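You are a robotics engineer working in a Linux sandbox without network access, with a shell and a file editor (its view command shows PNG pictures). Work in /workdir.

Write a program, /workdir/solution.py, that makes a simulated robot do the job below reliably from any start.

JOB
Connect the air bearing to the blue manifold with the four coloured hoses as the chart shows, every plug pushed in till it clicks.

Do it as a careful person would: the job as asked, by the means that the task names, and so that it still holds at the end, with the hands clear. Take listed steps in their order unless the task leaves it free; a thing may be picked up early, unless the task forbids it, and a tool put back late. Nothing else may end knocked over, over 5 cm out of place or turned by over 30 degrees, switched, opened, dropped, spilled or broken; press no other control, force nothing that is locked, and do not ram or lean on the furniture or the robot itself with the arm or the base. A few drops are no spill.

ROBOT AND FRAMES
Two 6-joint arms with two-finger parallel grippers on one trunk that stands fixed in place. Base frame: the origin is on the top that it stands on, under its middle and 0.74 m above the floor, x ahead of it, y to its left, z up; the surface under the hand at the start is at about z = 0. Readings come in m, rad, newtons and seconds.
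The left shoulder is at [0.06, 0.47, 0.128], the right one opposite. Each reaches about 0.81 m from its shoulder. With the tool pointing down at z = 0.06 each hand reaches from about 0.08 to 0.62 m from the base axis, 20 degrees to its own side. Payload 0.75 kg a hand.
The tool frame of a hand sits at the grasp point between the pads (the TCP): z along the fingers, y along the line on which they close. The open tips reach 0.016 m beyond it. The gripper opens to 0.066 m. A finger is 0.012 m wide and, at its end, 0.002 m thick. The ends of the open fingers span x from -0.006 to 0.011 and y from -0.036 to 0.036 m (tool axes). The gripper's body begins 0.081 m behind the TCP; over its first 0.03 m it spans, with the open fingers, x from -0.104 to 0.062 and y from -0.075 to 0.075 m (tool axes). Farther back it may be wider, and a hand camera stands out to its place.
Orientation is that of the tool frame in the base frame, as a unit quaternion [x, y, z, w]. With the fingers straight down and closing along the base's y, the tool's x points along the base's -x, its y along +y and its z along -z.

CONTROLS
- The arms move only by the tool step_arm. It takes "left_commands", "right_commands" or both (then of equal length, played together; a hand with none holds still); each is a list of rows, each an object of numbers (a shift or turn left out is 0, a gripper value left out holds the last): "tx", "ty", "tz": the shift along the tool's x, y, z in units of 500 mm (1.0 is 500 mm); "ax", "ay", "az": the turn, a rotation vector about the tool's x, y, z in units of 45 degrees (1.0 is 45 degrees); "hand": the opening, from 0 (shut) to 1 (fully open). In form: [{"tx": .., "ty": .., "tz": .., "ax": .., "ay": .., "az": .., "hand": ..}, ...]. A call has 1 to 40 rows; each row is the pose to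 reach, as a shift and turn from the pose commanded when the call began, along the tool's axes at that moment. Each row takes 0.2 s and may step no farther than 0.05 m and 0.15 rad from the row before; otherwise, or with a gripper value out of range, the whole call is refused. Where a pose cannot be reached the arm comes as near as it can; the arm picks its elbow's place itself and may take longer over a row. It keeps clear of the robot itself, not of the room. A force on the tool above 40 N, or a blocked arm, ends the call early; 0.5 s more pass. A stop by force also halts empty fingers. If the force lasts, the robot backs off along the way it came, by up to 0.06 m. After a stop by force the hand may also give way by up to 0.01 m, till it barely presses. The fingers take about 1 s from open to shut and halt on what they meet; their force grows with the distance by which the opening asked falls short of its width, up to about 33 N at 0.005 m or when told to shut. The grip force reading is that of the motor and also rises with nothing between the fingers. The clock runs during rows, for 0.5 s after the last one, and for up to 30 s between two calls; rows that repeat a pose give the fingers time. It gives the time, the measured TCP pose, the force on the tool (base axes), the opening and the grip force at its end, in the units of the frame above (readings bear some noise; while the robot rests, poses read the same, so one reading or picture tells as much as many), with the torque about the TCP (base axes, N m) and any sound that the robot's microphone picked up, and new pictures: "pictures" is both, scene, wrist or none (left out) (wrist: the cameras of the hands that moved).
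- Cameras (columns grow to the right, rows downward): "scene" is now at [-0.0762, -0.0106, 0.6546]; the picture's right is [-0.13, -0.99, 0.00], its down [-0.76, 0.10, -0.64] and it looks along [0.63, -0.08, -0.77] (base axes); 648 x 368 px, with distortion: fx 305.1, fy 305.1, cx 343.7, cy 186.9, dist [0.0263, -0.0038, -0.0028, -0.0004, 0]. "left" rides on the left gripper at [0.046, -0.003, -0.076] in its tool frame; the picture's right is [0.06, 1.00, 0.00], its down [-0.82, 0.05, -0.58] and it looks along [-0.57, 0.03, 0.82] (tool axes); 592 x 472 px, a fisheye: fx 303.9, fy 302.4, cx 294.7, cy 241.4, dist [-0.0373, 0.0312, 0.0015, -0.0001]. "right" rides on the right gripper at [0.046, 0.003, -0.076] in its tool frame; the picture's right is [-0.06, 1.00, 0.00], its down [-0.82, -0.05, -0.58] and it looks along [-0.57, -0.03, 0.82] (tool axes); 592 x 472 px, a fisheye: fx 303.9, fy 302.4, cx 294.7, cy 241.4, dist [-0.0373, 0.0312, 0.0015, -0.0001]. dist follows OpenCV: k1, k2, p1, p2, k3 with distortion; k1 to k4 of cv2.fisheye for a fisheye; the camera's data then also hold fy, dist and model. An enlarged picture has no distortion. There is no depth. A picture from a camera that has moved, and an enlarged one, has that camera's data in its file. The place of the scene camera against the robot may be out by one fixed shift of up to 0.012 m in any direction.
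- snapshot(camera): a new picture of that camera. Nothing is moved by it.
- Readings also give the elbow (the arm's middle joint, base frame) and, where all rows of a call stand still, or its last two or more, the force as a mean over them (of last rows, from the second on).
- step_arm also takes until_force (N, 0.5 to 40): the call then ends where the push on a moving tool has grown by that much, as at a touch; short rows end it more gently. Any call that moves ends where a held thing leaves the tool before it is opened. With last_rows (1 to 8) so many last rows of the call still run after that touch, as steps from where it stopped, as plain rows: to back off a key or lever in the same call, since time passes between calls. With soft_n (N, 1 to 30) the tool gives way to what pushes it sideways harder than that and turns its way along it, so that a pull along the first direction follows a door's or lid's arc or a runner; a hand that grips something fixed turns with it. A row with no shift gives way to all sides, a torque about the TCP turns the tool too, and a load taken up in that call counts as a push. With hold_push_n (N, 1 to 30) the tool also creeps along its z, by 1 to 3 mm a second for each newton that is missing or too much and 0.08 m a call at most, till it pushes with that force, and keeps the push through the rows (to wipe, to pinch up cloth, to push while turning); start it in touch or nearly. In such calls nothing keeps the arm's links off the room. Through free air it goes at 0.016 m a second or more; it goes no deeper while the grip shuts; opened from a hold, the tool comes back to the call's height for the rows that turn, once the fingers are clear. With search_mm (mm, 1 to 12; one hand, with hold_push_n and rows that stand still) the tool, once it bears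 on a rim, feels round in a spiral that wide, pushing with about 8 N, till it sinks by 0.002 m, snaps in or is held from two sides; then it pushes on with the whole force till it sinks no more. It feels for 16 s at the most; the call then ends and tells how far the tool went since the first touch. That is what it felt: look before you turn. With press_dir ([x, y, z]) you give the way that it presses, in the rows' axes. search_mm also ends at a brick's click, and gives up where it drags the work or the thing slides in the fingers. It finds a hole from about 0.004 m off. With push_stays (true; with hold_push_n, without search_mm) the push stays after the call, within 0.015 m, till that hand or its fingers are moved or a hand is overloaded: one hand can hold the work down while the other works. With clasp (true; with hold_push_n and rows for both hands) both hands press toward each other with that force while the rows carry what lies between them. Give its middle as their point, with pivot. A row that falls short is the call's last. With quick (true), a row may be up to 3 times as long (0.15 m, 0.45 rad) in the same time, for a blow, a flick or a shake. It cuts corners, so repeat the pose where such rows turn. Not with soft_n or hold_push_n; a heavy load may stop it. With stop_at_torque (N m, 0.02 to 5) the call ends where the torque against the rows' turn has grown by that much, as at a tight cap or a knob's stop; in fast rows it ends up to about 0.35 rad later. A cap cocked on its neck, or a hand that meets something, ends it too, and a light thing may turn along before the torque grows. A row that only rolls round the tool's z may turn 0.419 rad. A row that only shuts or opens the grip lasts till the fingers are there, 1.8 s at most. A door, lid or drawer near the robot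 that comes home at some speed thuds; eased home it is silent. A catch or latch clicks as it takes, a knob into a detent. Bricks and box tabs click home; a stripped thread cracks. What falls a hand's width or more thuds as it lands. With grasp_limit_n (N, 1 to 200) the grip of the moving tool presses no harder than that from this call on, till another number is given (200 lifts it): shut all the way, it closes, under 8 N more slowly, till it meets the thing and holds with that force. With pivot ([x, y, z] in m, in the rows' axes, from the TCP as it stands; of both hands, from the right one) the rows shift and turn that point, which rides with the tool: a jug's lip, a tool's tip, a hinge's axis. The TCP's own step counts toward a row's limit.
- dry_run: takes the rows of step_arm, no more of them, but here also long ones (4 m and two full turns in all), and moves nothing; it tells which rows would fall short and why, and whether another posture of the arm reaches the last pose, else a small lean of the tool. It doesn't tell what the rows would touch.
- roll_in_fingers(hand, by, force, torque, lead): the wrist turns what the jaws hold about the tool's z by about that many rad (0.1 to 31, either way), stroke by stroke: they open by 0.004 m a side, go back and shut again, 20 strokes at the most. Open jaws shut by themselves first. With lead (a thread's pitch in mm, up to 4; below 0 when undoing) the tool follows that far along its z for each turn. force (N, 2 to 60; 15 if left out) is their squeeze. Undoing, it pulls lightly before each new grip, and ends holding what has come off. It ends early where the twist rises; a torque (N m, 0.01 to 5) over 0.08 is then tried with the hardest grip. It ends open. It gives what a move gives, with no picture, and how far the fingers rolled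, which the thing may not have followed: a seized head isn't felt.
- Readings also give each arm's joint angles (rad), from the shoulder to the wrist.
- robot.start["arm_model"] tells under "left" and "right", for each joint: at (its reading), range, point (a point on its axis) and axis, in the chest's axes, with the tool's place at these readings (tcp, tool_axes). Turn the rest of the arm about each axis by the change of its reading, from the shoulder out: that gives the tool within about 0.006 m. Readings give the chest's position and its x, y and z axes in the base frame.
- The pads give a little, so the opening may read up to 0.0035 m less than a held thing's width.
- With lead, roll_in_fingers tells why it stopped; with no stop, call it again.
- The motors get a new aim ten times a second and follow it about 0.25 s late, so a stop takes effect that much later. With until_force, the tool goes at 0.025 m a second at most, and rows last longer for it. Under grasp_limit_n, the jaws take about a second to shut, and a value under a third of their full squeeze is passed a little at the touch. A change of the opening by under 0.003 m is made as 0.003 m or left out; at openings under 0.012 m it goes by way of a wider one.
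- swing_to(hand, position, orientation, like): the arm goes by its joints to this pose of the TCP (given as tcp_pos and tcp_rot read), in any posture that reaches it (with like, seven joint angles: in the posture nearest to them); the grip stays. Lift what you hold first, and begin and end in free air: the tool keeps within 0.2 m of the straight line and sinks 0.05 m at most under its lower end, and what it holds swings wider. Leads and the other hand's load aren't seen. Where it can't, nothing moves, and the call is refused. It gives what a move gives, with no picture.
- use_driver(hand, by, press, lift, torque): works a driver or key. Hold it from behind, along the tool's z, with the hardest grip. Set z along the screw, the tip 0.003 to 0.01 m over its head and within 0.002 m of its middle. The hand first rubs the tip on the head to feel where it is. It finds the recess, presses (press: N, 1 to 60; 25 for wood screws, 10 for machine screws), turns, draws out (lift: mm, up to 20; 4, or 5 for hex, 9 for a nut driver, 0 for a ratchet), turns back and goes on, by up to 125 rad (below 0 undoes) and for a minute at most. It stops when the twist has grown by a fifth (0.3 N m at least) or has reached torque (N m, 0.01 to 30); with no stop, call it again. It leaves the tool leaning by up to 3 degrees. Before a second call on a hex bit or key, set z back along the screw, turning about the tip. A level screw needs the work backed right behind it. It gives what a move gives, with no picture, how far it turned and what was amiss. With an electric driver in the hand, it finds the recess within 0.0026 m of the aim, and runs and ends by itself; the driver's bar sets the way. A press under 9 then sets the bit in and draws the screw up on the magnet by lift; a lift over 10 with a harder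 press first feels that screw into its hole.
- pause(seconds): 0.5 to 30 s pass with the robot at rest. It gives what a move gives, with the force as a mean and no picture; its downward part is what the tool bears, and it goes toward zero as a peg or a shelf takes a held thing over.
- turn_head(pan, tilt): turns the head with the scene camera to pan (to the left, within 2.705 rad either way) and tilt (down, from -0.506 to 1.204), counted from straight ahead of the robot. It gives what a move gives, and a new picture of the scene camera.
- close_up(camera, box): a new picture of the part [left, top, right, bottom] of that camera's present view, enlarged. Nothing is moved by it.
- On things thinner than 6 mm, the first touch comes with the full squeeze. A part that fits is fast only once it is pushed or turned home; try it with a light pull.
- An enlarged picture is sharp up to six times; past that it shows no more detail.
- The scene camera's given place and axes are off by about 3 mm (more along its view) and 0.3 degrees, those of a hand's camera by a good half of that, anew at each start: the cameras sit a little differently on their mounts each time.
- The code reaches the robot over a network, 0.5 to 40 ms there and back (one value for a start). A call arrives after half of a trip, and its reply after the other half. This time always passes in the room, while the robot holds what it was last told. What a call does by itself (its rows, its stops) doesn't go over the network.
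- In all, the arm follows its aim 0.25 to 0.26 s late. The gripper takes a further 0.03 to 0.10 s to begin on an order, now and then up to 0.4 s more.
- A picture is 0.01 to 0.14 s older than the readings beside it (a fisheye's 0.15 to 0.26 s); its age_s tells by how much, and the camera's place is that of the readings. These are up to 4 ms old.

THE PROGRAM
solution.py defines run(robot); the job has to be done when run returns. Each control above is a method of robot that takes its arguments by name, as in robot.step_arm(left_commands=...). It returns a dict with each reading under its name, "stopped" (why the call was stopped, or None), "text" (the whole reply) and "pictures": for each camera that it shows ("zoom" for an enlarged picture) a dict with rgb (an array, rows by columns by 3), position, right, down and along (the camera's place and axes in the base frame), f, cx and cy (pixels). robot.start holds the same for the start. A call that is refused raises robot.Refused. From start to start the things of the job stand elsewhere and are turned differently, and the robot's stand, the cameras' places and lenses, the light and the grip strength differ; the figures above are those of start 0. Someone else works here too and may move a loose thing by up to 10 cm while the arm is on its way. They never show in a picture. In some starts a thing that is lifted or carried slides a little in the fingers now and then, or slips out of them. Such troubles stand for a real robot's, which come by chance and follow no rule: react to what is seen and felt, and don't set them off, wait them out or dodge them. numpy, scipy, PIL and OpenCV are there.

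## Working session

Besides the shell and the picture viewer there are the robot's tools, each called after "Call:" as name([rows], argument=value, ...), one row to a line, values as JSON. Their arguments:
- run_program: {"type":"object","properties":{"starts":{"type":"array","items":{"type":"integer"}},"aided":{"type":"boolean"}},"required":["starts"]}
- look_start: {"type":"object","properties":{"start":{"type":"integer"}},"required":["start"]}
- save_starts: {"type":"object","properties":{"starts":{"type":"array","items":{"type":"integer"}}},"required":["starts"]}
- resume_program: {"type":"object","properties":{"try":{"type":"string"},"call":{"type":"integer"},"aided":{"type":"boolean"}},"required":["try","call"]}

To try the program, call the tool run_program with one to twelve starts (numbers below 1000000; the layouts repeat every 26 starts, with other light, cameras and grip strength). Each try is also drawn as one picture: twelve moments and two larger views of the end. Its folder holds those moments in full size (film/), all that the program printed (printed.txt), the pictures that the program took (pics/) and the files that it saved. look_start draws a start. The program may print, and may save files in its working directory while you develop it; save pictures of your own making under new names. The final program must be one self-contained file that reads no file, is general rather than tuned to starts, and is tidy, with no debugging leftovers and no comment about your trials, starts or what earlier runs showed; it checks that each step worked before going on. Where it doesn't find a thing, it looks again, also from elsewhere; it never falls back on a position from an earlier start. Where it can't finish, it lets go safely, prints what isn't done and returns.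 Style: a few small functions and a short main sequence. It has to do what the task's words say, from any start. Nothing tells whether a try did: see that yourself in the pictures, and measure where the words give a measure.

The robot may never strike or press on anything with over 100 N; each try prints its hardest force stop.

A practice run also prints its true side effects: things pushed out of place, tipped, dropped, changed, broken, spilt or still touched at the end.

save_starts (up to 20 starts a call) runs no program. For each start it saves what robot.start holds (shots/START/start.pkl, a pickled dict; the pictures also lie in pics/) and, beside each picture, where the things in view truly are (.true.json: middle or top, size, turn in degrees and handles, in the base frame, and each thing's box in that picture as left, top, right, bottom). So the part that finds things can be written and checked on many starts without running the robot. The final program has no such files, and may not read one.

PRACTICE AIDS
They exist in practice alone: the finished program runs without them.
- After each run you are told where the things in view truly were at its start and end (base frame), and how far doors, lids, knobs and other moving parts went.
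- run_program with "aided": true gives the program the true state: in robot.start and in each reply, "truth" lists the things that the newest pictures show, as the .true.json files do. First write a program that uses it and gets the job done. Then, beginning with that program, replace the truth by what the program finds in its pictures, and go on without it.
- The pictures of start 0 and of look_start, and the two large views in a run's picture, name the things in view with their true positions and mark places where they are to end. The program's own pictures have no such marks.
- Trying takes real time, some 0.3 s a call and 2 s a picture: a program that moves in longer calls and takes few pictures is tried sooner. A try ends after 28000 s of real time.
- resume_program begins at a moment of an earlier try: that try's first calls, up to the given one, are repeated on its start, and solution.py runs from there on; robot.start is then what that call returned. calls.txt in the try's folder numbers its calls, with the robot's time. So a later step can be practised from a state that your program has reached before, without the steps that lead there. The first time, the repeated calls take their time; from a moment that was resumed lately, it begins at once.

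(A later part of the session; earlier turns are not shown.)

View /workdir/tmp/m.png

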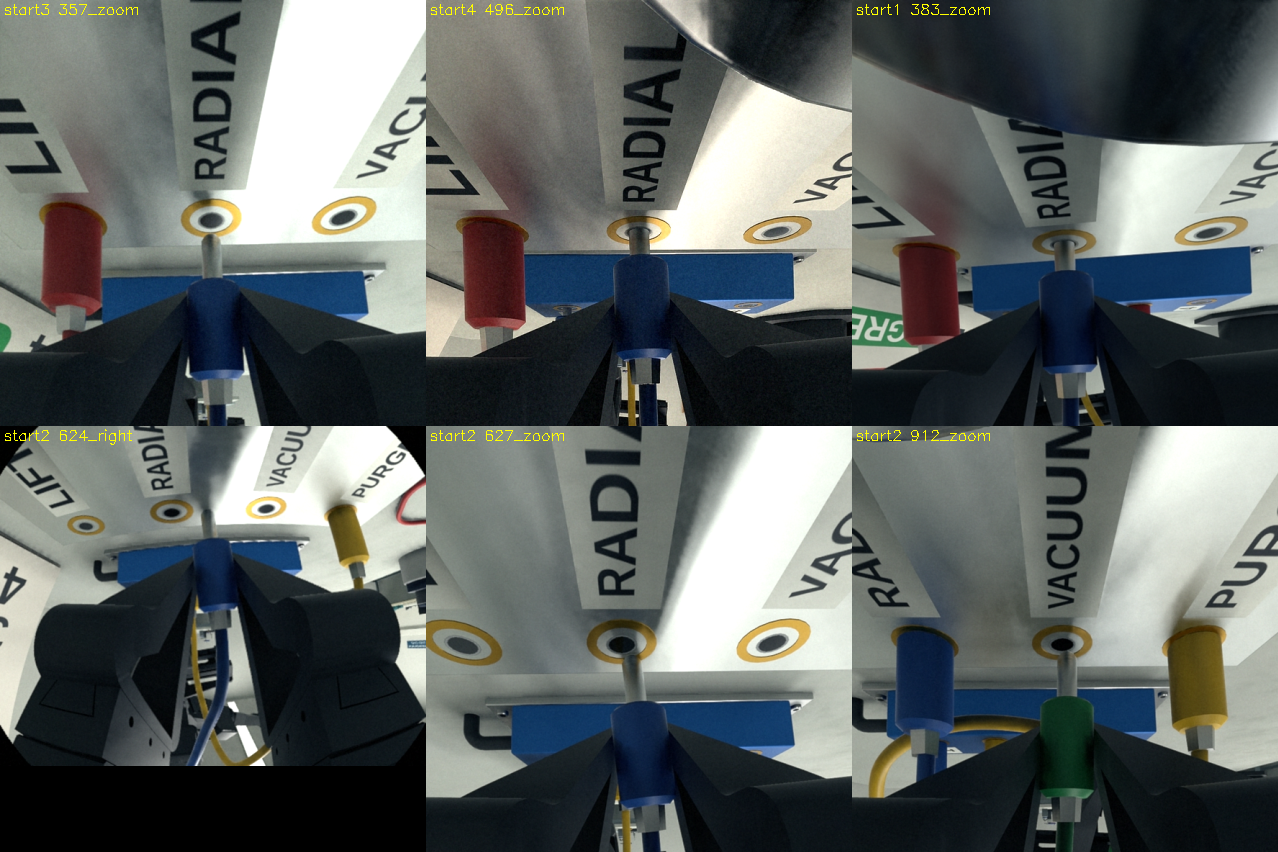

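```bash
cd /workdir && ls && wc -l src/*.py && cat src/a_head.py src/b_vision.py
```

```text
exp
kin.py
last.sh
lp.py
lv.py
mk.sh
mont.py
pic.py
pics
pl.sh
plog.py
push.sh
runs
shots
solution.py
src
start0
survey
t1.py
t10.py
t11.py
t12.py
t13.py
t2.py
t3.py
t4.py
t5.py
t6.py
t7.py
t8.py
t9.py
t9b.py
tmp
  202 src/a_head.py
   94 src/b_vision.py
   50 src/c_spot.py
   50 src/d_chart.py
   89 src/e_arms.py
   82 src/f_bench.py
  121 src/g_handle.py
  122 src/h_insert.py
   38 src/i_main.py
  848 total
"""Connect the air bearing to the manifold with four hoses, as the chart shows."""
import cv2
import numpy as np
from scipy.optimize import least_squares, linear_sum_assignment
from scipy.spatial.transform import Rotation

UP = np.array([0.0, 0.0, 1.0])
SOCKET_Z, PITCH = 0.0365, 0.042
RING_INNER, RING_OUTER = 0.00673, 0.00942
# Plug outlines as (distance from the body's middle towards the tip, radius).
BODY = np.array([(-0.014, 0.006), (-0.012, 0.008), (0.013, 0.008), (0.014, 0.007)])
STEM = np.array([(0.014, 0.003), (0.0283, 0.003), (0.0298, 0.002)])
TIP = STEM[-1, 0]
COLOURS = ("red", "yellow", "blue", "green")
SIDES = {"left": 1, "right": -1}
SHOULDER = (0.06, 0.47, 0.128)
LEAN = 50  # degrees between the fingers and a plug that is held for pushing in


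class Setback(Exception):
    """A step did not work; the message says what was seen or felt."""


# ---------------------------------------------------------------- geometry

def unit(v):
    return v / np.linalg.norm(v, axis=-1, keepdims=True)


def heading(degrees):
    return np.array([np.cos(np.radians(degrees)), np.sin(np.radians(degrees)), 0.0])


def azimuth(v):
    return np.degrees(np.arctan2(v[1], v[0]))


def wrap(degrees):
    return (degrees + 180) % 360 - 180


def angle(a, b):
    return np.degrees(np.arccos(np.clip(unit(a) @ unit(b), -1, 1)))


def turn(vector):
    return Rotation.from_rotvec(vector).as_matrix()


def turn_between(a, b):
    axis = np.cross(a, b)
    return turn(axis / (np.linalg.norm(axis) + 1e-12) * np.radians(angle(a, b)))


def axes(z, x):
    """The rotation with this z axis and its x axis as near to x as can be."""
    z = unit(z)
    x = unit(x - z * (x @ z))
    return np.column_stack([x, np.cross(z, x), z])


class Pose:
    """A rigid transform; pose(points) applies it and a @ b chains two."""

    def __init__(self, p=(0, 0, 0), R=np.eye(3)):
        self.p, self.R = np.array(p, float), np.array(R, float)

    def __call__(self, points):
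        return np.asarray(points) @ self.R.T + self.p

    def __matmul__(self, other):
        return Pose(self(other.p), self.R @ other.R)

    @property
    def z(self):
        return self.R[:, 2]

    def inverse(self):
        return Pose(-self.R.T @ self.p, self.R.T)

    def shifted(self, shift):
        return Pose(self.p + shift, self.R)

    def turned(self, R, pivot):
        return Pose(pivot + R @ (self.p - pivot), R @ self.R)


# ---------------------------------------------------------------- pictures

class View:
    """A picture with its camera."""

    def __init__(self, picture):
        self.rgb = picture["rgb"].astype(np.float32)
        self.pose = Pose(picture["position"], axes(np.array(picture["along"]), np.array(picture["right"])))
        self.f = np.array([picture["f"], picture.get("fy", picture["f"])])
        self.c = np.array([picture["cx"], picture["cy"]])
        self.fisheye = picture.get("model") == "fisheye"
        self.dist = np.array(picture.get("dist", np.zeros(5)), float)

    def project(self, points):
        q = self.pose.inverse()(points)
        if self.fisheye:
            r = np.hypot(q[..., :1], q[..., 1:2]) + 1e-12
            t = np.minimum(np.arctan2(r, q[..., 2:]), 1.5)
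            return q[..., :2] / r * t * np.polyval(np.r_[self.dist[::-1], 1], t * t) * self.f + self.c
        n = np.clip(q[..., :2] / np.maximum(q[..., 2:], 1e-6), -2.5, 2.5)
        k1, k2, p1, p2, _ = self.dist
        rr, tangential = (n * n).sum(-1, keepdims=True), np.array([p2, p1])
        n = n * (1 + k1 * rr + k2 * rr * rr + 2 * (n @ tangential)[..., None]) + rr * tangential
        return n * self.f + self.c

    def rays(self, pixels):
        K = np.array([[self.f[0], 0, self.c[0]], [0, self.f[1], self.c[1]], [0, 0, 1]])
        undistort = cv2.fisheye.undistortPoints if self.fisheye else cv2.undistortPoints
        n = undistort(np.array(pixels, float).reshape(-1, 1, 2), K, self.dist).reshape(-1, 2)
        return unit(np.c_[n, np.ones(len(n))] @ self.pose.R.T)

    def on_level(self, pixels, z):
        rays = self.rays(pixels)
        return self.pose.p + rays * (z - self.pose.p[2]) / rays[:, 2:]

    def shows(self, pixels, margin=2):
        return ((pixels >= margin) & (pixels < np.array(self.rgb.shape[1::-1]) - margin - 1)).all(-1)

    def flatten(self, plane, size, step):
        """The picture laid onto the x-y plane of a pose, and the points of that plane."""
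        x, y = (np.arange(-s / 2, s / 2, step) for s in size)
        points = plane(np.stack([*np.meshgrid(x, y), np.zeros((len(y), len(x)))], -1))
        return sample(self.rgb, self.project(points), cv2.BORDER_CONSTANT), points


def sample(image, pixels, border=cv2.BORDER_REPLICATE):
    return cv2.remap(image, pixels.astype(np.float32), None, cv2.INTER_LINEAR, borderMode=border)


def blur(image, sigma):
    return cv2.GaussianBlur(image, (0, 0), sigma)


def tint(rgb, colour):
    """How strongly each pixel leans to a hose colour; grey gives 0."""
    r, g, b = np.moveaxis(rgb, -1, 0)
    return {"red": r - np.maximum(g, b) - np.maximum(g - b, 0), "green": g - np.maximum(r, b),
            "blue": b - np.maximum(r, g), "yellow": np.minimum(r - b, 1.5 * (g - b))}[colour]


def find_edges(image, pixels, normals, reach):
    """Where an image falls off along each normal: the offsets and the edges' strengths."""
    step = max(reach / 12, 0.5)
    t = np.arange(-reach - 2 * step, reach + 2.5 * step, step)
    along = normals[:, ::-1] * [1, -1]
    profile = sum(sample(image, (pixels + s * along)[:, None] + normals[:, None] * t[:, None]) for s in (-1.5, 0, 1.5))
    fall = (profile[:, :-2] - profile[:, 2:]) / 3
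    fall = np.linalg.norm(fall, axis=2) if fall.ndim == 3 else fall
    t = t[1:-1]
    k = 1 + np.argmax((np.sqrt(np.maximum(fall, 0)) * np.exp(-0.5 * (t / reach) ** 2))[:, 1:-1], axis=1)
    before, peak, after = (fall[np.arange(len(k)), k + i] for i in (-1, 0, 1))
    within = np.clip(0.5 * (before - after) / np.minimum(before - 2 * peak + after, -1e-6), -0.5, 0.5)
    return t[k] + within * step, np.where(peak >= np.maximum(before, after), peak, 0)


def fit_outline(view, outline, guess, pivot, slack, reaches):
    """Move a model till its outline lies on the picture's edges.

    outline(pose) yields (edge image, model points, outward normals in the picture). The model turns
    about the pivot; slack is its likely error (m, rad); reaches are the edge search widths (m).
    Returns the pose and the share of the outline that the picture bears out.
    """
    centre = guess(pivot)
    scale = view.f[0] / np.linalg.norm(centre - view.pose.p)
    x, sigma = np.zeros(6), np.repeat(slack, 3)

    def place(x):
        return guess.turned(turn(x[3:]), centre).shifted(x[:3])

    for reach in reaches:
        reach, found = max(reach * scale, 2.5), []
        for image, points, normals in outline(place(x)):
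            pixels = view.project(place(x)(points))
            seen = view.shows(pixels)
            if seen.any():
                offsets, strength = find_edges(image, pixels[seen], normals[seen], reach)
                found.append((points[seen], normals[seen], pixels[seen] + normals[seen] * offsets[:, None],
                              np.clip(strength / 5 - 0.4, 0, 1)))
        if not found:
            return guess, 0.0
        points, normals, edges, trust = map(np.concatenate, zip(*found))
        width = max(reach / 4, 0.8)

        def misses(x):
            return ((view.project(place(x)(points)) - edges) * normals).sum(1) / width

        for _ in range(3):
            weight = 0.5 * np.sqrt(trust / (1 + misses(x) ** 2))
            x = least_squares(lambda x: np.r_[misses(x) * weight, x / sigma], x, method="lm", x_scale=sigma, max_nfev=15).x
    return place(x), float(np.mean(trust * (np.abs(misses(x)) < 2)))


def circle(radius, count):
    t = np.arange(count) * 2 * np.pi / count
    return radius * np.c_[np.cos(t), np.sin(t), np.zeros(count)]


# ---------------------------------------------------------------- plugs

def silhouette(view, pose, profile, count):
    """Points spread round the outline of a convex turned part, with their normals in the picture."""
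    points = np.concatenate([circle(radius, 48) + UP * height for height, radius in profile])
    pixels = view.project(pose(points))
    corners = cv2.convexHull(pixels.astype(np.float32), returnPoints=False)[:, 0]
    corners = np.r_[corners, corners[:1]]
    sides = np.diff(pixels[corners], axis=0) + 1e-9
    length = np.r_[0, np.cumsum(np.linalg.norm(sides, axis=1))]
    at = (np.arange(count) + 0.5) / count * length[-1]
    normals = unit(sides[np.searchsorted(length, at) - 1, ::-1] * [1, -1])
    return np.column_stack([np.interp(at, length, points[corners, i]) for i in range(3)]), normals


def fit_plug(view, colour, guess, slack=(0.01, 0.2), reach=0.004, hidden=0):
    """The pose of a plug (origin in its body, z towards the tip) and how well the picture bears it out."""
    smooth = blur(view.rgb, 0.8)
    tinted, even = tint(smooth, colour), 20 * np.sqrt(smooth + 5)

    def body(pose, image=tinted):
        points, normals = silhouette(view, pose, BODY, 120)
        eye = pose.inverse()(view.pose.p)
        behind = (points[:, 2] * eye[2] > 0) & (np.abs(points @ unit(np.cross(UP, eye))) < 0.005)
        yield image, points[~behind], normals[~behind]

    def body_and_stem(pose):
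        yield from body(pose, np.dstack([even, 2 * tinted]))
        points, normals = silhouette(view, pose, STEM, 70)
        free = (points[:, 2] > STEM[0, 0] + 0.003) & (points[:, 2] < TIP - hidden + 1e-6)
        yield even, points[free], normals[free]

    pose, _ = fit_outline(view, body, guess, np.zeros(3), slack, [reach, reach, 0.002, 0.001])
    return fit_outline(view, body_and_stem, pose, np.zeros(3), slack, [0.001, 0.0006, 0.0004, 0.0003])


# ---------------------------------------------------------------- sockets

def fit_rings(view, sockets, guess, slack=(0.01, 0.06), reach=0.003):
    """The transform that lays the sockets' brass rings onto a picture, and how well it fits."""
    brass = tint(blur(view.rgb, 0.8), "yellow")

    def rings(pose):
        for radius, outward in ((RING_OUTER, 1), (RING_INNER, -1)):
            rim = sockets[:, None] + circle(radius, 32)
            pixels = view.project(pose(rim))
            normals = unit((np.roll(pixels, -1, 1) - np.roll(pixels, 1, 1))[..., ::-1] * [1, -1] + 1e-9)
            normals *= np.sign((normals * (pixels - pixels.mean(1, keepdims=True))).sum(-1, keepdims=True))
            yield brass, rim.reshape(-1, 3), outward * normals.reshape(-1, 2)

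    return fit_outline(view, rings, guess, sockets[0], slack, [reach, reach, 0.0015, 0.0008, 0.0004])


def spot_rings(view, plane, size):
    """Middles of the ring-like brass marks on a plane, the clearest first."""
    step = 0.0007
    flat, points = view.flatten(plane, size, step)
    flat = blur(flat, 0.8)
    brass = np.clip(tint(flat, "yellow") / (flat.mean(2) + 15) - 0.05, 0, 0.3)
    y, x = np.mgrid[-22:23, -22:23] * step
    r, sector = np.hypot(x, y), (np.arctan2(y, x) * 3 / np.pi + 3).astype(int) % 6

    def mean(region):
        return cv2.filter2D(brass, -1, (region / region.sum()).astype(np.float32))

    arcs = np.sort([mean((r > RING_INNER) & (r < RING_OUTER) & (sector == k)) for k in range(6)], axis=0)
    score = arcs[:4].mean(0) - mean(r < 0.004) - mean((r > 0.012) & (r < 0.015))
    peaks = (score > 0.03) & (score >= cv2.dilate(score, np.ones((31, 31), np.uint8)))
    return points[peaks][np.argsort(-score[peaks])]


def match_rings(view, sockets, guess, slack=(0.008, 0.06)):
    """The transform near the guess that puts most sockets on ring-like marks in the picture."""
    eye, best, sigma = view.pose.p, (0, guess), np.repeat(slack, 3)
    rays = unit(spot_rings(view, guess @ Pose(sockets.mean(0)), (0.3, 0.3))[:12] - eye)

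    def place(x):
        return guess.turned(turn(x[3:]), eye).shifted(x[:3])

    def gaps(x):
        return np.cross((place(x)(sockets) - eye)[:, None], rays)

    for ray in rays:
        for socket in guess(sockets):
            if angle(socket - eye, ray) < 10:
                x = np.r_[0, 0, 0, np.cross(unit(socket - eye), ray)]
                for limit in (0.014, 0.008, 0.003):
                    sizes = np.linalg.norm(gaps(x), axis=2)
                    pairs = (sizes < limit) & (sizes == sizes.min(1, keepdims=True))
                    x = least_squares(lambda x: np.r_[gaps(x)[pairs].ravel() / 0.001, x / sigma], x, x_scale=sigma).x
                best = max(best, (pairs.sum() - 0.15 * np.sum((x / sigma) ** 2), place(x)), key=lambda b: b[0])
    return best[1]
```

```bash
cd /workdir && cat src/c_spot.py src/e_arms.py src/f_bench.py
```

```text
def morph(mask, operation, width):
    return cv2.morphologyEx(mask, operation, cv2.getStructuringElement(cv2.MORPH_ELLIPSE, (width, width)))


def hose_mask(flat, colour):
    """The pixels of a hose's colour in a picture of 1 px/mm, without wide things such as the manifold."""
    smooth = blur(flat, 0.8)
    tinted = tint(smooth, colour)
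    mask = ((tinted > 0.17 * smooth.max(2) + 3) & (tinted > 0.45 * morph(tinted, cv2.MORPH_DILATE, 7))).astype(np.uint8)
    wide = cv2.morphologyEx(morph(mask, cv2.MORPH_CLOSE, 27), cv2.MORPH_OPEN, np.ones((43, 43), np.uint8))
    return mask & ~morph(wide, cv2.MORPH_DILATE, 13)


def spot_plugs(view, colour, plane, size):
    """Rough poses of the plugs of one colour near a plane: stubs with a hose at one end, the clearest first."""
    flat, points = view.flatten(plane, size, 0.001)
    mask = hose_mask(flat, colour)
    thick = np.argwhere(morph(mask, cv2.MORPH_ERODE, 9)[::2, ::2]) * 2
    thick = thick[::len(thick) // 1500 + 1]
    offsets = np.mgrid[-42:43:2, -42:43:2].reshape(2, -1).T
    patches = np.pad(mask, 42)[tuple(np.moveaxis(thick[:, None] + offsets + 42, -1, 0))]
    directions = np.array([heading(degrees) for degrees in range(0, 360, 6)])
    u, v = offsets @ directions[:, 1::-1].T, np.abs(offsets @ (directions[:, :2] * [1, -1]).T)
    regions = [(1.0, (np.abs(u) < 14) & (v < 8)), (0.8, (u < -22) & (u > -40) & (v < 6)),
               (-0.6, (np.abs(u) < 16) & (v > 11) & (v < 16)), (-0.6, (u > 17) & (u < 32) & (v < 10)),
               (-0.4, (u < -16) & (u > -22) & (v < 10))]
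    scores = patches @ sum(weight * region / region.sum(0) for weight, region in regions)
    plugs = []
    for k in np.argsort(-scores.max(1)):
        middle = points[tuple(thick[k])]
        if scores[k].max() > 0.95 and all(np.linalg.norm(middle - plug.p) > 0.019 for plug in plugs):
            plugs.append(Pose(middle, axes(plane.R @ directions[scores[k].argmax()], plane.z)))
    return plugs


def find_plug(view, colour, guess, within):
    """The exact pose of the plug nearest to a guess."""
    sight = unit(guess.p - view.pose.p)
    facing = axes(np.cross(guess.z, np.cross(sight, guess.z)), guess.z)
    for deeper in (0, -0.5, 0.5):
        plugs = spot_plugs(view, colour, Pose(guess.p + deeper * within * sight, facing), [2 * within + 0.09] * 2)
        plugs = [plug for plug in plugs if np.linalg.norm(plug.p - guess.p) < 1.1 * within and angle(plug.z, guess.z) < 75]
        plugs.sort(key=lambda plug: np.linalg.norm(plug.p - guess.p))
        for plug in plugs[:2] + [guess] * (within < 0.03 and not deeper):
            fitted, quality = fit_plug(view, colour, plug, slack=(0.015, 0.25))
            if quality > 0.33:
                return fitted
    raise Setback(f"the {colour} plug is not where it was expected")


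# ---------------------------------------------------------------- robot

def tool(azimuth, tilt=0):
    """The tool's orientation when it points down, tilted up towards an azimuth, with its camera behind."""
    return axes(heading(azimuth) * np.sin(np.radians(tilt)) - UP * np.cos(np.radians(tilt)), -heading(azimuth) - UP)


def mirrored(hand, x, y, z):
    return np.array([x, y * SIDES[hand], z])


def other(hand):
    return "right" if hand == "left" else "left"


def arm_azimuth(hand, position):
    return azimuth(position - mirrored(hand, *SHOULDER))


def wrist_yaw(hand, pose):
    """How far the tool is turned from the direction in which its arm points."""
    return wrap(azimuth(pose.R[:, 1]) - 90 - arm_azimuth(hand, pose.p))


class Rig:
    """The robot with its latest readings."""

    def __init__(self, robot):
        self.robot, self.state, self.clicks = robot, dict(robot.start), 0

    def call(self, control, **arguments):
        reply = getattr(self.robot, control)(**arguments)
        self.state.update(reply)
        self.clicks += "snap" in reply["text"]
        return reply

    def pose(self, hand):
        return Pose(self.state[hand + "_tcp_pos"], Rotation.from_quat(self.state[hand + "_tcp_rot"]).as_matrix())

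    def holds(self, hand):
        return 0.003 < self.state[hand + "_opening"] < 0.018

    def look(self, camera, box=None):
        if box is None:
            return View(self.call("snapshot", camera=camera)["pictures"][camera])
        return View(self.call("close_up", camera=camera, box=[int(side) for side in box])["pictures"]["zoom"])

    def zoom(self, scene, middle, half):
        """An enlarged scene picture of the box with this middle and half size."""
        pixels = scene.project(middle + half * (2 * np.array(list(np.ndindex(2, 2, 2))) - 1))
        return self.look("scene", np.r_[np.maximum(pixels.min(0), 0), np.minimum(pixels.max(0), scene.rgb.shape[1::-1])])

    def move(self, goals, step=0.035, opening=None, **options):
        """Take the hands straight to their goal poses, arriving together; the opening is for empty hands."""
        ways = {}
        for hand, goal in goals.items():
            way = self.pose(hand).inverse() @ goal
            ways[hand] = np.r_[way.p, Rotation.from_matrix(way.R).as_rotvec()]
        count = max(max(np.linalg.norm(way[:3]) / step, np.linalg.norm(way[3:]) / 0.13) for way in ways.values())
        count = int(np.clip(np.ceil(count), 1, 39))
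        for hand, way in ways.items():
            way = way / np.repeat([0.5, np.pi / 4], 3)
            rows = [dict(zip(("tx", "ty", "tz", "ax", "ay", "az"), (way * min(k / count, 1)).tolist()))
                    for k in range(1, count + 2)]
            if opening is not None and not self.holds(hand):
                rows[0]["hand"] = opening / 0.066
            options[hand + "_commands"] = rows
        reply = self.call("step_arm", **options)
        if reply["stopped"]:
            raise Setback(f"a move was stopped ({reply['stopped']})")
        return reply

    def swing(self, goals, **options):
        """A move whose turn about the vertical goes the way that the wrist allows."""
        middles = {}
        for hand, goal in goals.items():
            start = self.pose(hand)
            yaws = wrist_yaw(hand, start), wrist_yaw(hand, goal)
            if abs(yaws[0] - yaws[1]) > 110:
                middle = np.maximum((start.p + goal.p) / 2, [-1, -1, 0.27])
                middles[hand] = Pose(middle, tool(arm_azimuth(hand, middle) + np.mean(yaws)))
        if middles:
            self.move(middles, **options)
        self.move(goals, **options)

    def grip(self, hand, opening):
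        return self.call("step_arm", **{hand + "_commands": [{"hand": opening / 0.066}]})


# ---------------------------------------------------------------- the bench

def find_sockets(view):
    """The manifold's and the bearing's row of four sockets, each from far to near."""
    rings, rows = spot_rings(view, Pose([0.3, 0, SOCKET_Z]), (0.55, 0.6))[:14], []
    for far in rings:
        for near in rings:
            if abs(far[0] - near[0] - 3 * PITCH) < 0.012 and abs(far[1] - near[1]) < 0.04:
                gaps = np.linalg.norm(np.linspace(far, near, 4)[:, None] - rings, axis=2)
                if (gaps.min(1) < 0.004).sum() >= 3:
                    rows.append(np.linspace(far, near, 4))
    if len(rows) != 2:
        raise Setback("the two rows of sockets are not both in view")
    return np.array(sorted(rows, key=lambda row: -row[0, 1]))


class Bench:
    """Where the sockets and the chart are, and which two sockets each hose is to join."""

    def __init__(self, rig, pan, tilt):
        self.scene = View(rig.call("turn_head", pan=pan, tilt=tilt)["pictures"]["scene"])
        blocks = rig.zoom(self.scene, np.array([0.3, -0.03, SOCKET_Z]), np.array([0.21, 0.23, 0]))
        sockets = find_sockets(blocks)
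        chart = rig.zoom(self.scene, sockets[:, 0].mean(0) + [0.22, -0.03, 0.07], np.array([0.15, 0.35, 0.1]))
        bars = np.array([find_bar(chart, colour) for colour in COLOURS])
        self.plan = read_chart(chart, bars, blocks, sockets)
        self.chart = chart.on_level(bars[np.argmax(bars[:, 0, 1])], 0).mean(0)
        eye, scale = self.scene.pose.p * [1, 1, 0] + UP * SOCKET_Z, 3 * PITCH / np.linalg.norm(sockets[:, 0] - sockets[:, 3], axis=1).mean()
        self.sockets = eye + (sockets - eye) * scale

    def socket(self, colour, hand):
        row = list(SIDES).index(hand)
        return self.sockets[row, self.plan[colour][row]]

    def room(self, points):
        """How far points lie from the blocks and the chart, seen from above."""
        manifold, inlets = self.sockets.mean(1)[:, :2]
        boxes = [(manifold + [0, 0.012], [0.087, 0.028]), (inlets - [0, 0.024], [0.087, 0.039]),
                 (inlets - [0, 0.108], [0.04, 0.045]), (self.chart[:2] + [0.2, 0], [0.27, 0.21])]
        return np.min([np.linalg.norm(np.maximum(np.abs(points[..., :2] - middle) - half, 0), axis=-1) for middle, half in boxes], axis=0)


def survey(rig):
    for pan, tilt in ((0, 0.95), (0.15, 0.85), (-0.15, 1.05), (0, 0.75)):
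        try:
            return Bench(rig, pan, tilt)
        except Setback as setback:
            print(f"Looking again: {setback}.")
    raise Setback("the sockets or the chart were not found")


def loose_plugs(rig, bench, colours):
    """The plugs of these hoses that lie on the table, as (colour, pose), the best to begin with first."""
    found = []
    for y in (0.24, -0.3):
        plane = Pose([0.29, y, 0.008])
        view = rig.zoom(bench.scene, plane.p, np.array([0.31, 0.33, 0]))
        flat, points = view.flatten(plane, (0.62, 0.66), 0.001)
        masks = {colour: hose_mask(flat, colour) & (bench.room(points) > 0.01) for colour in colours}
        for colour in colours:
            others = sum(masks.values()) > masks[colour]
            covered = (others & (morph(masks[colour], cv2.MORPH_CLOSE, 3) == 0) & (bridged(masks[colour]) > 0)).sum() > 8
            for plug in spot_plugs(view, colour, plane, (0.62, 0.66)):
                room = min(bench.room(plug.p), np.linalg.norm(points[others] - plug.p, axis=1).min(initial=1))
                if bench.room(plug.p) > 0.005:
                    found.append(((covered, colours.index(colour), -min(room, 0.05)), colour, plug))
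    return [entry[1:] for entry in sorted(found, key=lambda entry: entry[0])]


def bridged(mask):
    """A mask with its short gaps filled in."""
    lines = [np.ones((1, 15)), np.ones((15, 1)), np.eye(11), np.eye(11)[::-1]]
    return sum(cv2.morphologyEx(mask, cv2.MORPH_CLOSE, line.astype(np.uint8)) for line in lines)


def choose_plug(rig, bench, colours, setbacks):
    plugs = loose_plugs(rig, bench, colours)
    if not plugs:
        raise Setback("no loose plug is in view")
    return plugs[setbacks % min(len(plugs), 2)]
```

```bash
cd /workdir && cat src/g_handle.py src/h_insert.py src/i_main.py exp/dbg.py exp/fake.py
```

```text
# ---------------------------------------------------------------- getting both plugs in hand

def rise(rig, height):
    """Lift the hands that are lower than this straight up."""
    low = {hand: rig.pose(hand) for hand in SIDES if rig.pose(hand).p[2] < height - 0.02}
    if low:
        rig.move({hand: pose.shifted(UP * (height - pose.p[2])) for hand, pose in low.items()}, step=0.025)


def park(rig):
    """Take the empty hands up and out of the scene camera's view."""
    rise(rig, 0.19)
    rig.swing({hand: Pose(mirrored(hand, 0.28, 0.45, 0.32), tool(-40 * side)) for hand, side in SIDES.items()}, step=0.045)


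def take_hold(rig, hand, colour):
    rig.grip(hand, 0)
    if not 0.012 < rig.state[hand + "_opening"] < 0.017:
        rig.grip(hand, 0.03)
        raise Setback(f"the fingers missed the {colour} plug")


def pick_up(rig, colour, plug):
    """Grip a lying plug from above with the nearer hand, and lift the hose clear of the table."""
    hand = "left" if plug.p[1] > 0 else "right"
    yaw = wrap(azimuth(-plug.z) - arm_azimuth(hand, plug.p))

    def above(height):
        turned = yaw + wrap(azimuth(-plug.z) - arm_azimuth(hand, plug.p) - yaw)
        return Pose(plug.p + UP * (0.010 + height), tool(arm_azimuth(hand, plug.p) + np.clip(turned, -170, 170)))

    rig.swing({hand: above(0.12)}, opening=0.066)
    plug = find_plug(rig.look(hand), colour, plug, 0.04)
    for height in (0.05, 0.02, 0.02, 0.02):
        rig.move({hand: above(height)}, opening=0.04 if height > 0.02 else 0.028)
        plug = find_plug(rig.look(hand), colour, plug, 0.02)
        if height < 0.03 and np.linalg.norm((plug.p - rig.pose(hand).p)[:2]) < 0.003:
            break
    for _ in range(3):
        rig.move({hand: above(0)}, step=0.01)
        if abs(rig.pose(hand).p[2] - above(0).p[2]) < 0.0015:
            break
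    take_hold(rig, hand, colour)
    rig.move({hand: rig.pose(hand).shifted(UP * 0.16)})
    rig.move({hand: Pose((rig.pose(hand).p + mirrored(hand, 0.25, 0.27, 0.5)) / 2, rig.pose(hand).R)})
    rig.swing({hand: Pose(mirrored(hand, 0.25, 0.27, 0.34), tool(-90 * SIDES[hand]))})
    rig.move({hand: Pose(mirrored(hand, 0.25, 0.22, 0.42), tool(-90 * SIDES[hand], 55))})


def held_plug(rig, hand, colour):
    """The pose of the held plug in the tool's frame."""
    view, pose, fits = rig.look(hand, [150, 40, 440, 330]), rig.pose(hand), []
    for lean, middle in ((LEAN, [0.005, 0, 0.008]), (90, [0, 0, 0.01])):
        guess = Pose(middle, axes(turn([0, np.radians(lean), 0]) @ UP, heading(90)))
        fits.append(fit_plug(view, colour, pose @ guess, reach=0.006))
    return pose.inverse() @ max(fits, key=lambda fit: fit[1])[0]


def well_held(plug):
    """Whether the fingers hold a plug's upper half at a slant at which it can be pushed in."""
    above_middle = plug.p[0] / max(plug.z[0], 0.1)
    return abs(angle(plug.z, UP) - LEAN + 2) < 8 and 0.001 < above_middle < 0.012 and plug(-above_middle * UP)[2] < 0.012


def take_hanging(rig, hand, colour):
    """Let the hose arch over from the other hand, and grip its free plug at a slant."""
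    holder, ahead = other(hand), heading(-90 * SIDES[hand])
    tilt = np.clip(angle(held_plug(rig, holder, colour).z, UP), 40, 65)
    top = Pose(mirrored(holder, 0.25, 0.04, 0.42), tool(-90 * SIDES[holder], tilt))
    plug = Pose(top.p - 0.055 * ahead - 0.135 * UP, axes(0.25 * ahead - UP, ahead))
    lookout = plug.p - 0.125 * ahead + 0.01 * UP + np.random.uniform(-0.015, 0.015, 3)
    rig.move({holder: top, hand: Pose(lookout, tool(azimuth(ahead), 78))}, opening=0.066)
    rig.call("pause", seconds=0.5)
    plug = find_plug(rig.look(hand), colour, plug, 0.09)
    # The tool stays rolled a little against the plug, so that the hose passes beside the hand's housing.
    askew = 0.25 * heading(0) * np.sign(plug.p[0] - top.p[0])

    def grasp(back):
        return Pose(plug(-0.004 * UP) - 0.004 * R[:, 2] - back * ahead, R)

    for back in (0.045, 0.012, 0, 0, 0):
        if back:
            R = axes(plug.z + askew, ahead) @ axes(-UP, heading(0)).T @ tool(0, LEAN)
        rig.move({hand: grasp(back)})
        plug = find_plug(rig.look(hand), colour, plug, 0.025)
        if back == 0 and np.linalg.norm((rig.pose(hand).p - grasp(0).p) * [0.4, 1, 1]) < 0.002:
            break
    take_hold(rig, hand, colour)


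def let_go(rig, hand):
    rig.grip(hand, 0.04)
    rig.move({hand: rig.pose(hand).shifted(mirrored(hand, 0, 0.1, 0.01))})


def hold_both_ends(rig, colour):
    """From one plug in hand to both plugs held at a slant; gives their poses in the tools' frames."""
    for _ in range(8):
        for hand in SIDES:
            if not rig.holds(hand):
                take_hanging(rig, hand, colour)
        plugs = {hand: held_plug(rig, hand, colour) for hand in SIDES}
        if all(map(well_held, plugs.values())):
            return plugs
        let_go(rig, max(SIDES, key=lambda hand: (not well_held(plugs[hand]), rig.pose(hand).p[2])))
    raise Setback(f"the {colour} plugs do not sit well in the fingers")


def put_down(rig, bench):
    """Lay whatever the hands still hold on a free part of the table."""
    rise(rig, 0.3)
    for hand, side in SIDES.items():
        if rig.holds(hand) and rig.holds(other(hand)):
            let_go(rig, hand)
        elif rig.holds(hand):
            place = max((mirrored(hand, x, y, 0.04) for x, y in ((0.3, 0.3), (0.18, 0.22))), key=bench.room)
            rig.swing({hand: Pose(place + [0, 0, 0.3], tool(-90 * side, 20))})
            rig.move({hand: Pose(place, tool(-90 * side))})
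            rig.grip(hand, 0.04)


# ---------------------------------------------------------------- plugging in

class End:
    """One hand with its plug, steered to its socket by the hand's camera."""

    def __init__(self, rig, bench, hand, colour, plug):
        self.rig, self.hand, self.colour, self.plug = rig, hand, colour, plug
        self.socket = bench.socket(colour, hand)
        self.rings = np.array(sorted(bench.sockets.reshape(-1, 3), key=lambda ring: np.linalg.norm(ring - self.socket)))
        self.camera_error = None
        self.offset, self.axis = 0.02 * UP, -UP
        self.lead = 0.0

    def over_socket(self, height):
        """The tool pose that, going by the readings alone, puts the plug upright this high over the socket."""
        side = SIDES[self.hand]
        R = tool(-side * max(90, 22 - side * arm_azimuth(self.hand, self.socket)), LEAN)
        R = turn_between(R @ self.plug.z, -UP) @ R
        return Pose(self.socket + UP * height - R @ self.plug(TIP * UP), R)

    def look(self):
        """Measure where the plug's tip is from the socket, and how the plug leans."""
        if self.camera_error is None:
            view = self.rig.look(self.hand)
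            self.camera_error = view.pose.inverse() @ match_rings(view, self.rings, Pose()) @ view.pose
        view, pose = self.rig.look(self.hand, [150, 0, 440, 290]), self.rig.pose(self.hand)
        error, ring_fit = fit_rings(view, self.rings, view.pose @ self.camera_error @ view.pose.inverse())
        sunk = -(error.inverse() @ pose @ self.plug)(TIP * UP)[2] + SOCKET_Z
        plug, plug_fit = fit_plug(view, self.colour, pose @ self.plug, hidden=sunk + 0.001)
        self.plug, self.camera_error = pose.inverse() @ plug, view.pose.inverse() @ error @ view.pose
        plug = error.inverse() @ plug
        self.offset, self.axis, self.quality = plug(TIP * UP) - self.socket, plug.z, (plug_fit, ring_fit)

    def aligned(self, height):
        """The tool pose that, going by the last look, puts the plug upright this high over the socket."""
        pose = self.rig.pose(self.hand)
        return pose.turned(turn_between(self.axis, -UP), pose(self.plug(TIP * UP))).shifted(UP * height - self.offset)

    def aim(self):
        """Line the plug up with its socket and lower its tip into the mouth."""
        for height in (0.010, 0.006):
            self.look()
            self.rig.move({self.hand: self.aligned(height)})
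        self.look()
        mouth = self.aligned(0)
        for _ in range(10):
            off = self.rig.pose(self.hand).p - mouth.p
            if off[2] < -0.002:
                break
            ready = np.linalg.norm(off[:2]) < 0.001 or off[2] < 0
            self.rig.move({self.hand: mouth.shifted(UP * max(off[2] - 0.003, -1 if ready else 0.002))}, step=0.003)
        self.look()

    def press(self, step, steer=0.7):
        """Push the plug a little deeper while leaning it back upright, as a cocked stem jams.

        The soft arm pushes straight down only when it is also led towards its shoulder; the lead is
        the part of the way that the arm takes up.
        """
        pose, outward = self.rig.pose(self.hand), heading(arm_azimuth(self.hand, self.socket))
        goal = pose.turned(turn_between(self.axis * [steer, steer, 1], -UP), pose(self.plug((TIP + 0.03) * UP)))
        self.rig.move({self.hand: goal.shifted(self.force() * [1e-4, 1e-4, 0] - step * (UP + 0.3 * outward))}, step=0.004)
        self.lead += step + (self.rig.pose(self.hand).p - pose.p)[2]

    def force(self):
        return np.array(self.rig.state[self.hand + "_ft_force"])

    def enter(self):
        """Set the stem into the socket as far as it goes with a light push."""
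        self.aim()
        for _ in range(9):
            if self.offset[2] < -0.008:
                return
            if np.linalg.norm(self.offset[:2]) > 0.004 or self.force()[2] > 18:
                break
            self.press(0.003)
            self.look()
        raise Setback(f"the {self.colour} plug does not enter its socket")

    def push_home(self):
        """Push ever harder till the plug clicks, then take the load off; tells whether it clicked."""
        clicks = self.rig.clicks
        for _ in range(16):
            self.look()
            if self.rig.clicks == clicks:
                self.press(0.004 if self.force()[2] < 27 else 0)
            if self.rig.clicks > clicks:
                break
        self.press(-self.lead, steer=0)
        return self.rig.clicks > clicks

    def regrip(self):
        """Take a new grip on the plug where it stands in its socket."""
        pose = self.rig.pose(self.hand)
        self.rig.grip(self.hand, 0.02)
        self.rig.move({self.hand: pose.shifted(pose(self.plug(-0.005 * UP)) - pose(0.004 * UP))}, step=0.004)
        take_hold(self.rig, self.hand, self.colour)
        self.plug, self.lead = held_plug(self.rig, self.hand, self.colour), 0.0

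    def seat(self):
        for _ in range(3):
            if self.push_home():
                return
            self.regrip()
        raise Setback(f"the {self.colour} plug does not click")


def plug_in(rig, bench, colour, plugs):
    """Set both plugs into their sockets, then push them home one by one and let go."""
    ends = [End(rig, bench, hand, colour, plugs[hand]) for hand in SIDES]
    for height in (0.21, 0.06, 0.02):
        rig.move({end.hand: end.over_socket(height) for end in ends}, step=0.025)
    for end in ends:
        end.enter()
    for end in ends:
        end.seat()
    for hand in SIDES:
        rig.grip(hand, 0.026)
    rig.move({hand: rig.pose(hand) @ Pose(-0.05 * UP) for hand in SIDES}, step=0.015)
    rig.move({hand: rig.pose(hand).shifted(mirrored(hand, 0, 0.08, 0.1)) for hand in SIDES})


# ---------------------------------------------------------------- the job

def connect(rig, bench, colour):
    """From one plug in hand to a hose that is home at both ends."""
    for _ in range(6):
        try:
            return plug_in(rig, bench, colour, hold_both_ends(rig, colour))
        except Setback as setback:
            if not any(map(rig.holds, SIDES)):
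                raise
            print(f"Trying again: {setback}.")
            rise(rig, 0.28)
    raise Setback(f"the {colour} hose does not go in")


def run(robot):
    rig, todo = Rig(robot), list(COLOURS)
    try:
        park(rig)
        bench = survey(rig)
        for setbacks in range(8):
            try:
                while todo:
                    colour, plug = choose_plug(rig, bench, todo, setbacks)
                    pick_up(rig, colour, plug)
                    connect(rig, bench, colour)
                    todo.remove(colour)
                    park(rig)
                return
            except Setback as setback:
                print(f"Starting over: {setback}.")
                put_down(rig, bench)
                park(rig)
    except (Setback, robot.Refused) as reason:
        print(f"Giving up: {reason}.")
    print("Not connected:", ", ".join(todo))


import time as _time, builtins as _b
_log=open('log.txt','w')
LOUD=[False]
def print(*a):
    _b.print(*a,file=_log,flush=True)
    if LOUD[0]: _b.print(*a)
np.set_printoptions(precision=3, suppress=True, linewidth=220)
_call = Rig.call
_n = [0]
def _dbg_call(self, control, **a):
    t = _time.time()
    try:
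        r = _call(self, control, **a)
    except Exception as e:
        print('   !! refused', control, e); raise
    if control in ('step_arm','swing_to','pause','turn_head'): _n[0] += 1
    ex = [l for l in r['text'].split('\n') if not l.startswith(('left_', 'right_', 'time_s', 'chest', 'head pan','taken')) and 'times; it has' not in l and 'joints allow' not in l and 'stops so far' not in l and l.strip()]
    if ex: print('   >>', control, [e[:200] for e in ex])
    return r
Rig.call = _dbg_call
_move = Rig.move
VERBOSE = [True]
def _dbg_move(self, goals, *a, **k):
    r = _move(self, goals, *a, **k)
    for h, g in goals.items():
        p = self.pose(h)
        if VERBOSE[0]: print(f"t={r['time_s']} {h[0]} {p.p} err {np.round((p.p-g.p)*1000,1)} {np.degrees(np.linalg.norm(Rotation.from_matrix(p.R@g.R.T).as_rotvec())):.1f}° F {r[h+'_ft_force']} op {r[h+'_opening']} q {np.round(np.array(r[h+'_joint angles'])[4:],2)}")
    return r
Rig.move = _dbg_move
def truth(rig, c='red'):
    return [(t['centre'], t.get('tilt'), t.get('yaw')) for t in rig.state.get('truth', []) if c + ' hose plug' in t['name']]
def _wrap(name, fmt, owner=None, kw=False):
    g = globals(); f = getattr(owner, name) if owner else g[name]
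    def w(*a, **k):
        r = f(*a, **k); print('   ', name, fmt(r, *a)); return r
    setattr(owner, name, w) if owner else g.__setitem__(name, w)
_wrap('fit_plug', lambda r, v, *a: f'{r[0].p} {r[0].z} q {r[1]:.2f}')
_wrap('held_plug', lambda r, rig, h, c: f'{h} p {np.round(r.p*1000,1)} z {r.z} lean {angle(r.z,UP):.0f} above {r.p[0]/r.z[0]*1000:.1f} ok {well_held(r)}')
_wrap('look', lambda r, e: f'{e.hand} off {np.round(e.offset*1000,1)} tilt {np.round(np.degrees(e.axis[:2]),1)} q {np.round(e.quality,2)} E {np.round(np.degrees(Rotation.from_matrix(e.camera_error.R).as_rotvec()),1)} lean {angle(e.plug.z,UP):.0f} p {np.round(e.plug.p*1000,1)}', End)
_wrap('grip', lambda r, rig, h, o: f"{h} {rig.state[h+'_opening']} {rig.state[h+'_finger_force']}", Rig)
_wrap('loose_plugs', lambda r, *a: [(c, p.p[:2].round(3).tolist(), round(azimuth(p.z))) for c, p in r])
_print=print
def print(*a):
    _print(*a)
    if a and isinstance(a[0],str) and a[0].startswith(('Trying','Starting','Giving','Not conn','Looking')) and not LOUD[0]: _b.print(f't={_T[0]:.0f}',*a)
_T=[0]
_call2=Rig.call
def _c(self,*a,**k):
    r=_call2(self,*a,**k); _T[0]=self.state['time_s']; return r
Rig.call=_c
_pu=pick_up
def pick_up(rig,colour,plug):
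    print('=====',colour); return _pu(rig,colour,plug)
_wrap('survey', lambda b, rig: f'{b.plan} {b.chart} {b.sockets[:,0].tolist()}')

_wrap('press', lambda r, e, st, **k: f'{e.hand} step {st*1000:.0f} lead {e.lead*1000:.0f} F {e.force()}', End)
_wrap('regrip', lambda r, e: e.hand, End)
def fake_bench(rig, x, y):
    b=Bench.__new__(Bench); b.sockets=np.array([[[x-PITCH*i,yy,SOCKET_Z] for i in range(4)] for yy in (y,y-0.12)])
    b.plan={'red': (2, 0), 'yellow': (1, 3), 'blue': (0, 1), 'green': (3, 2)}; b.chart=np.array([x+0.16,y-0.06,0]); b.scene=rig.look('scene'); return b
```

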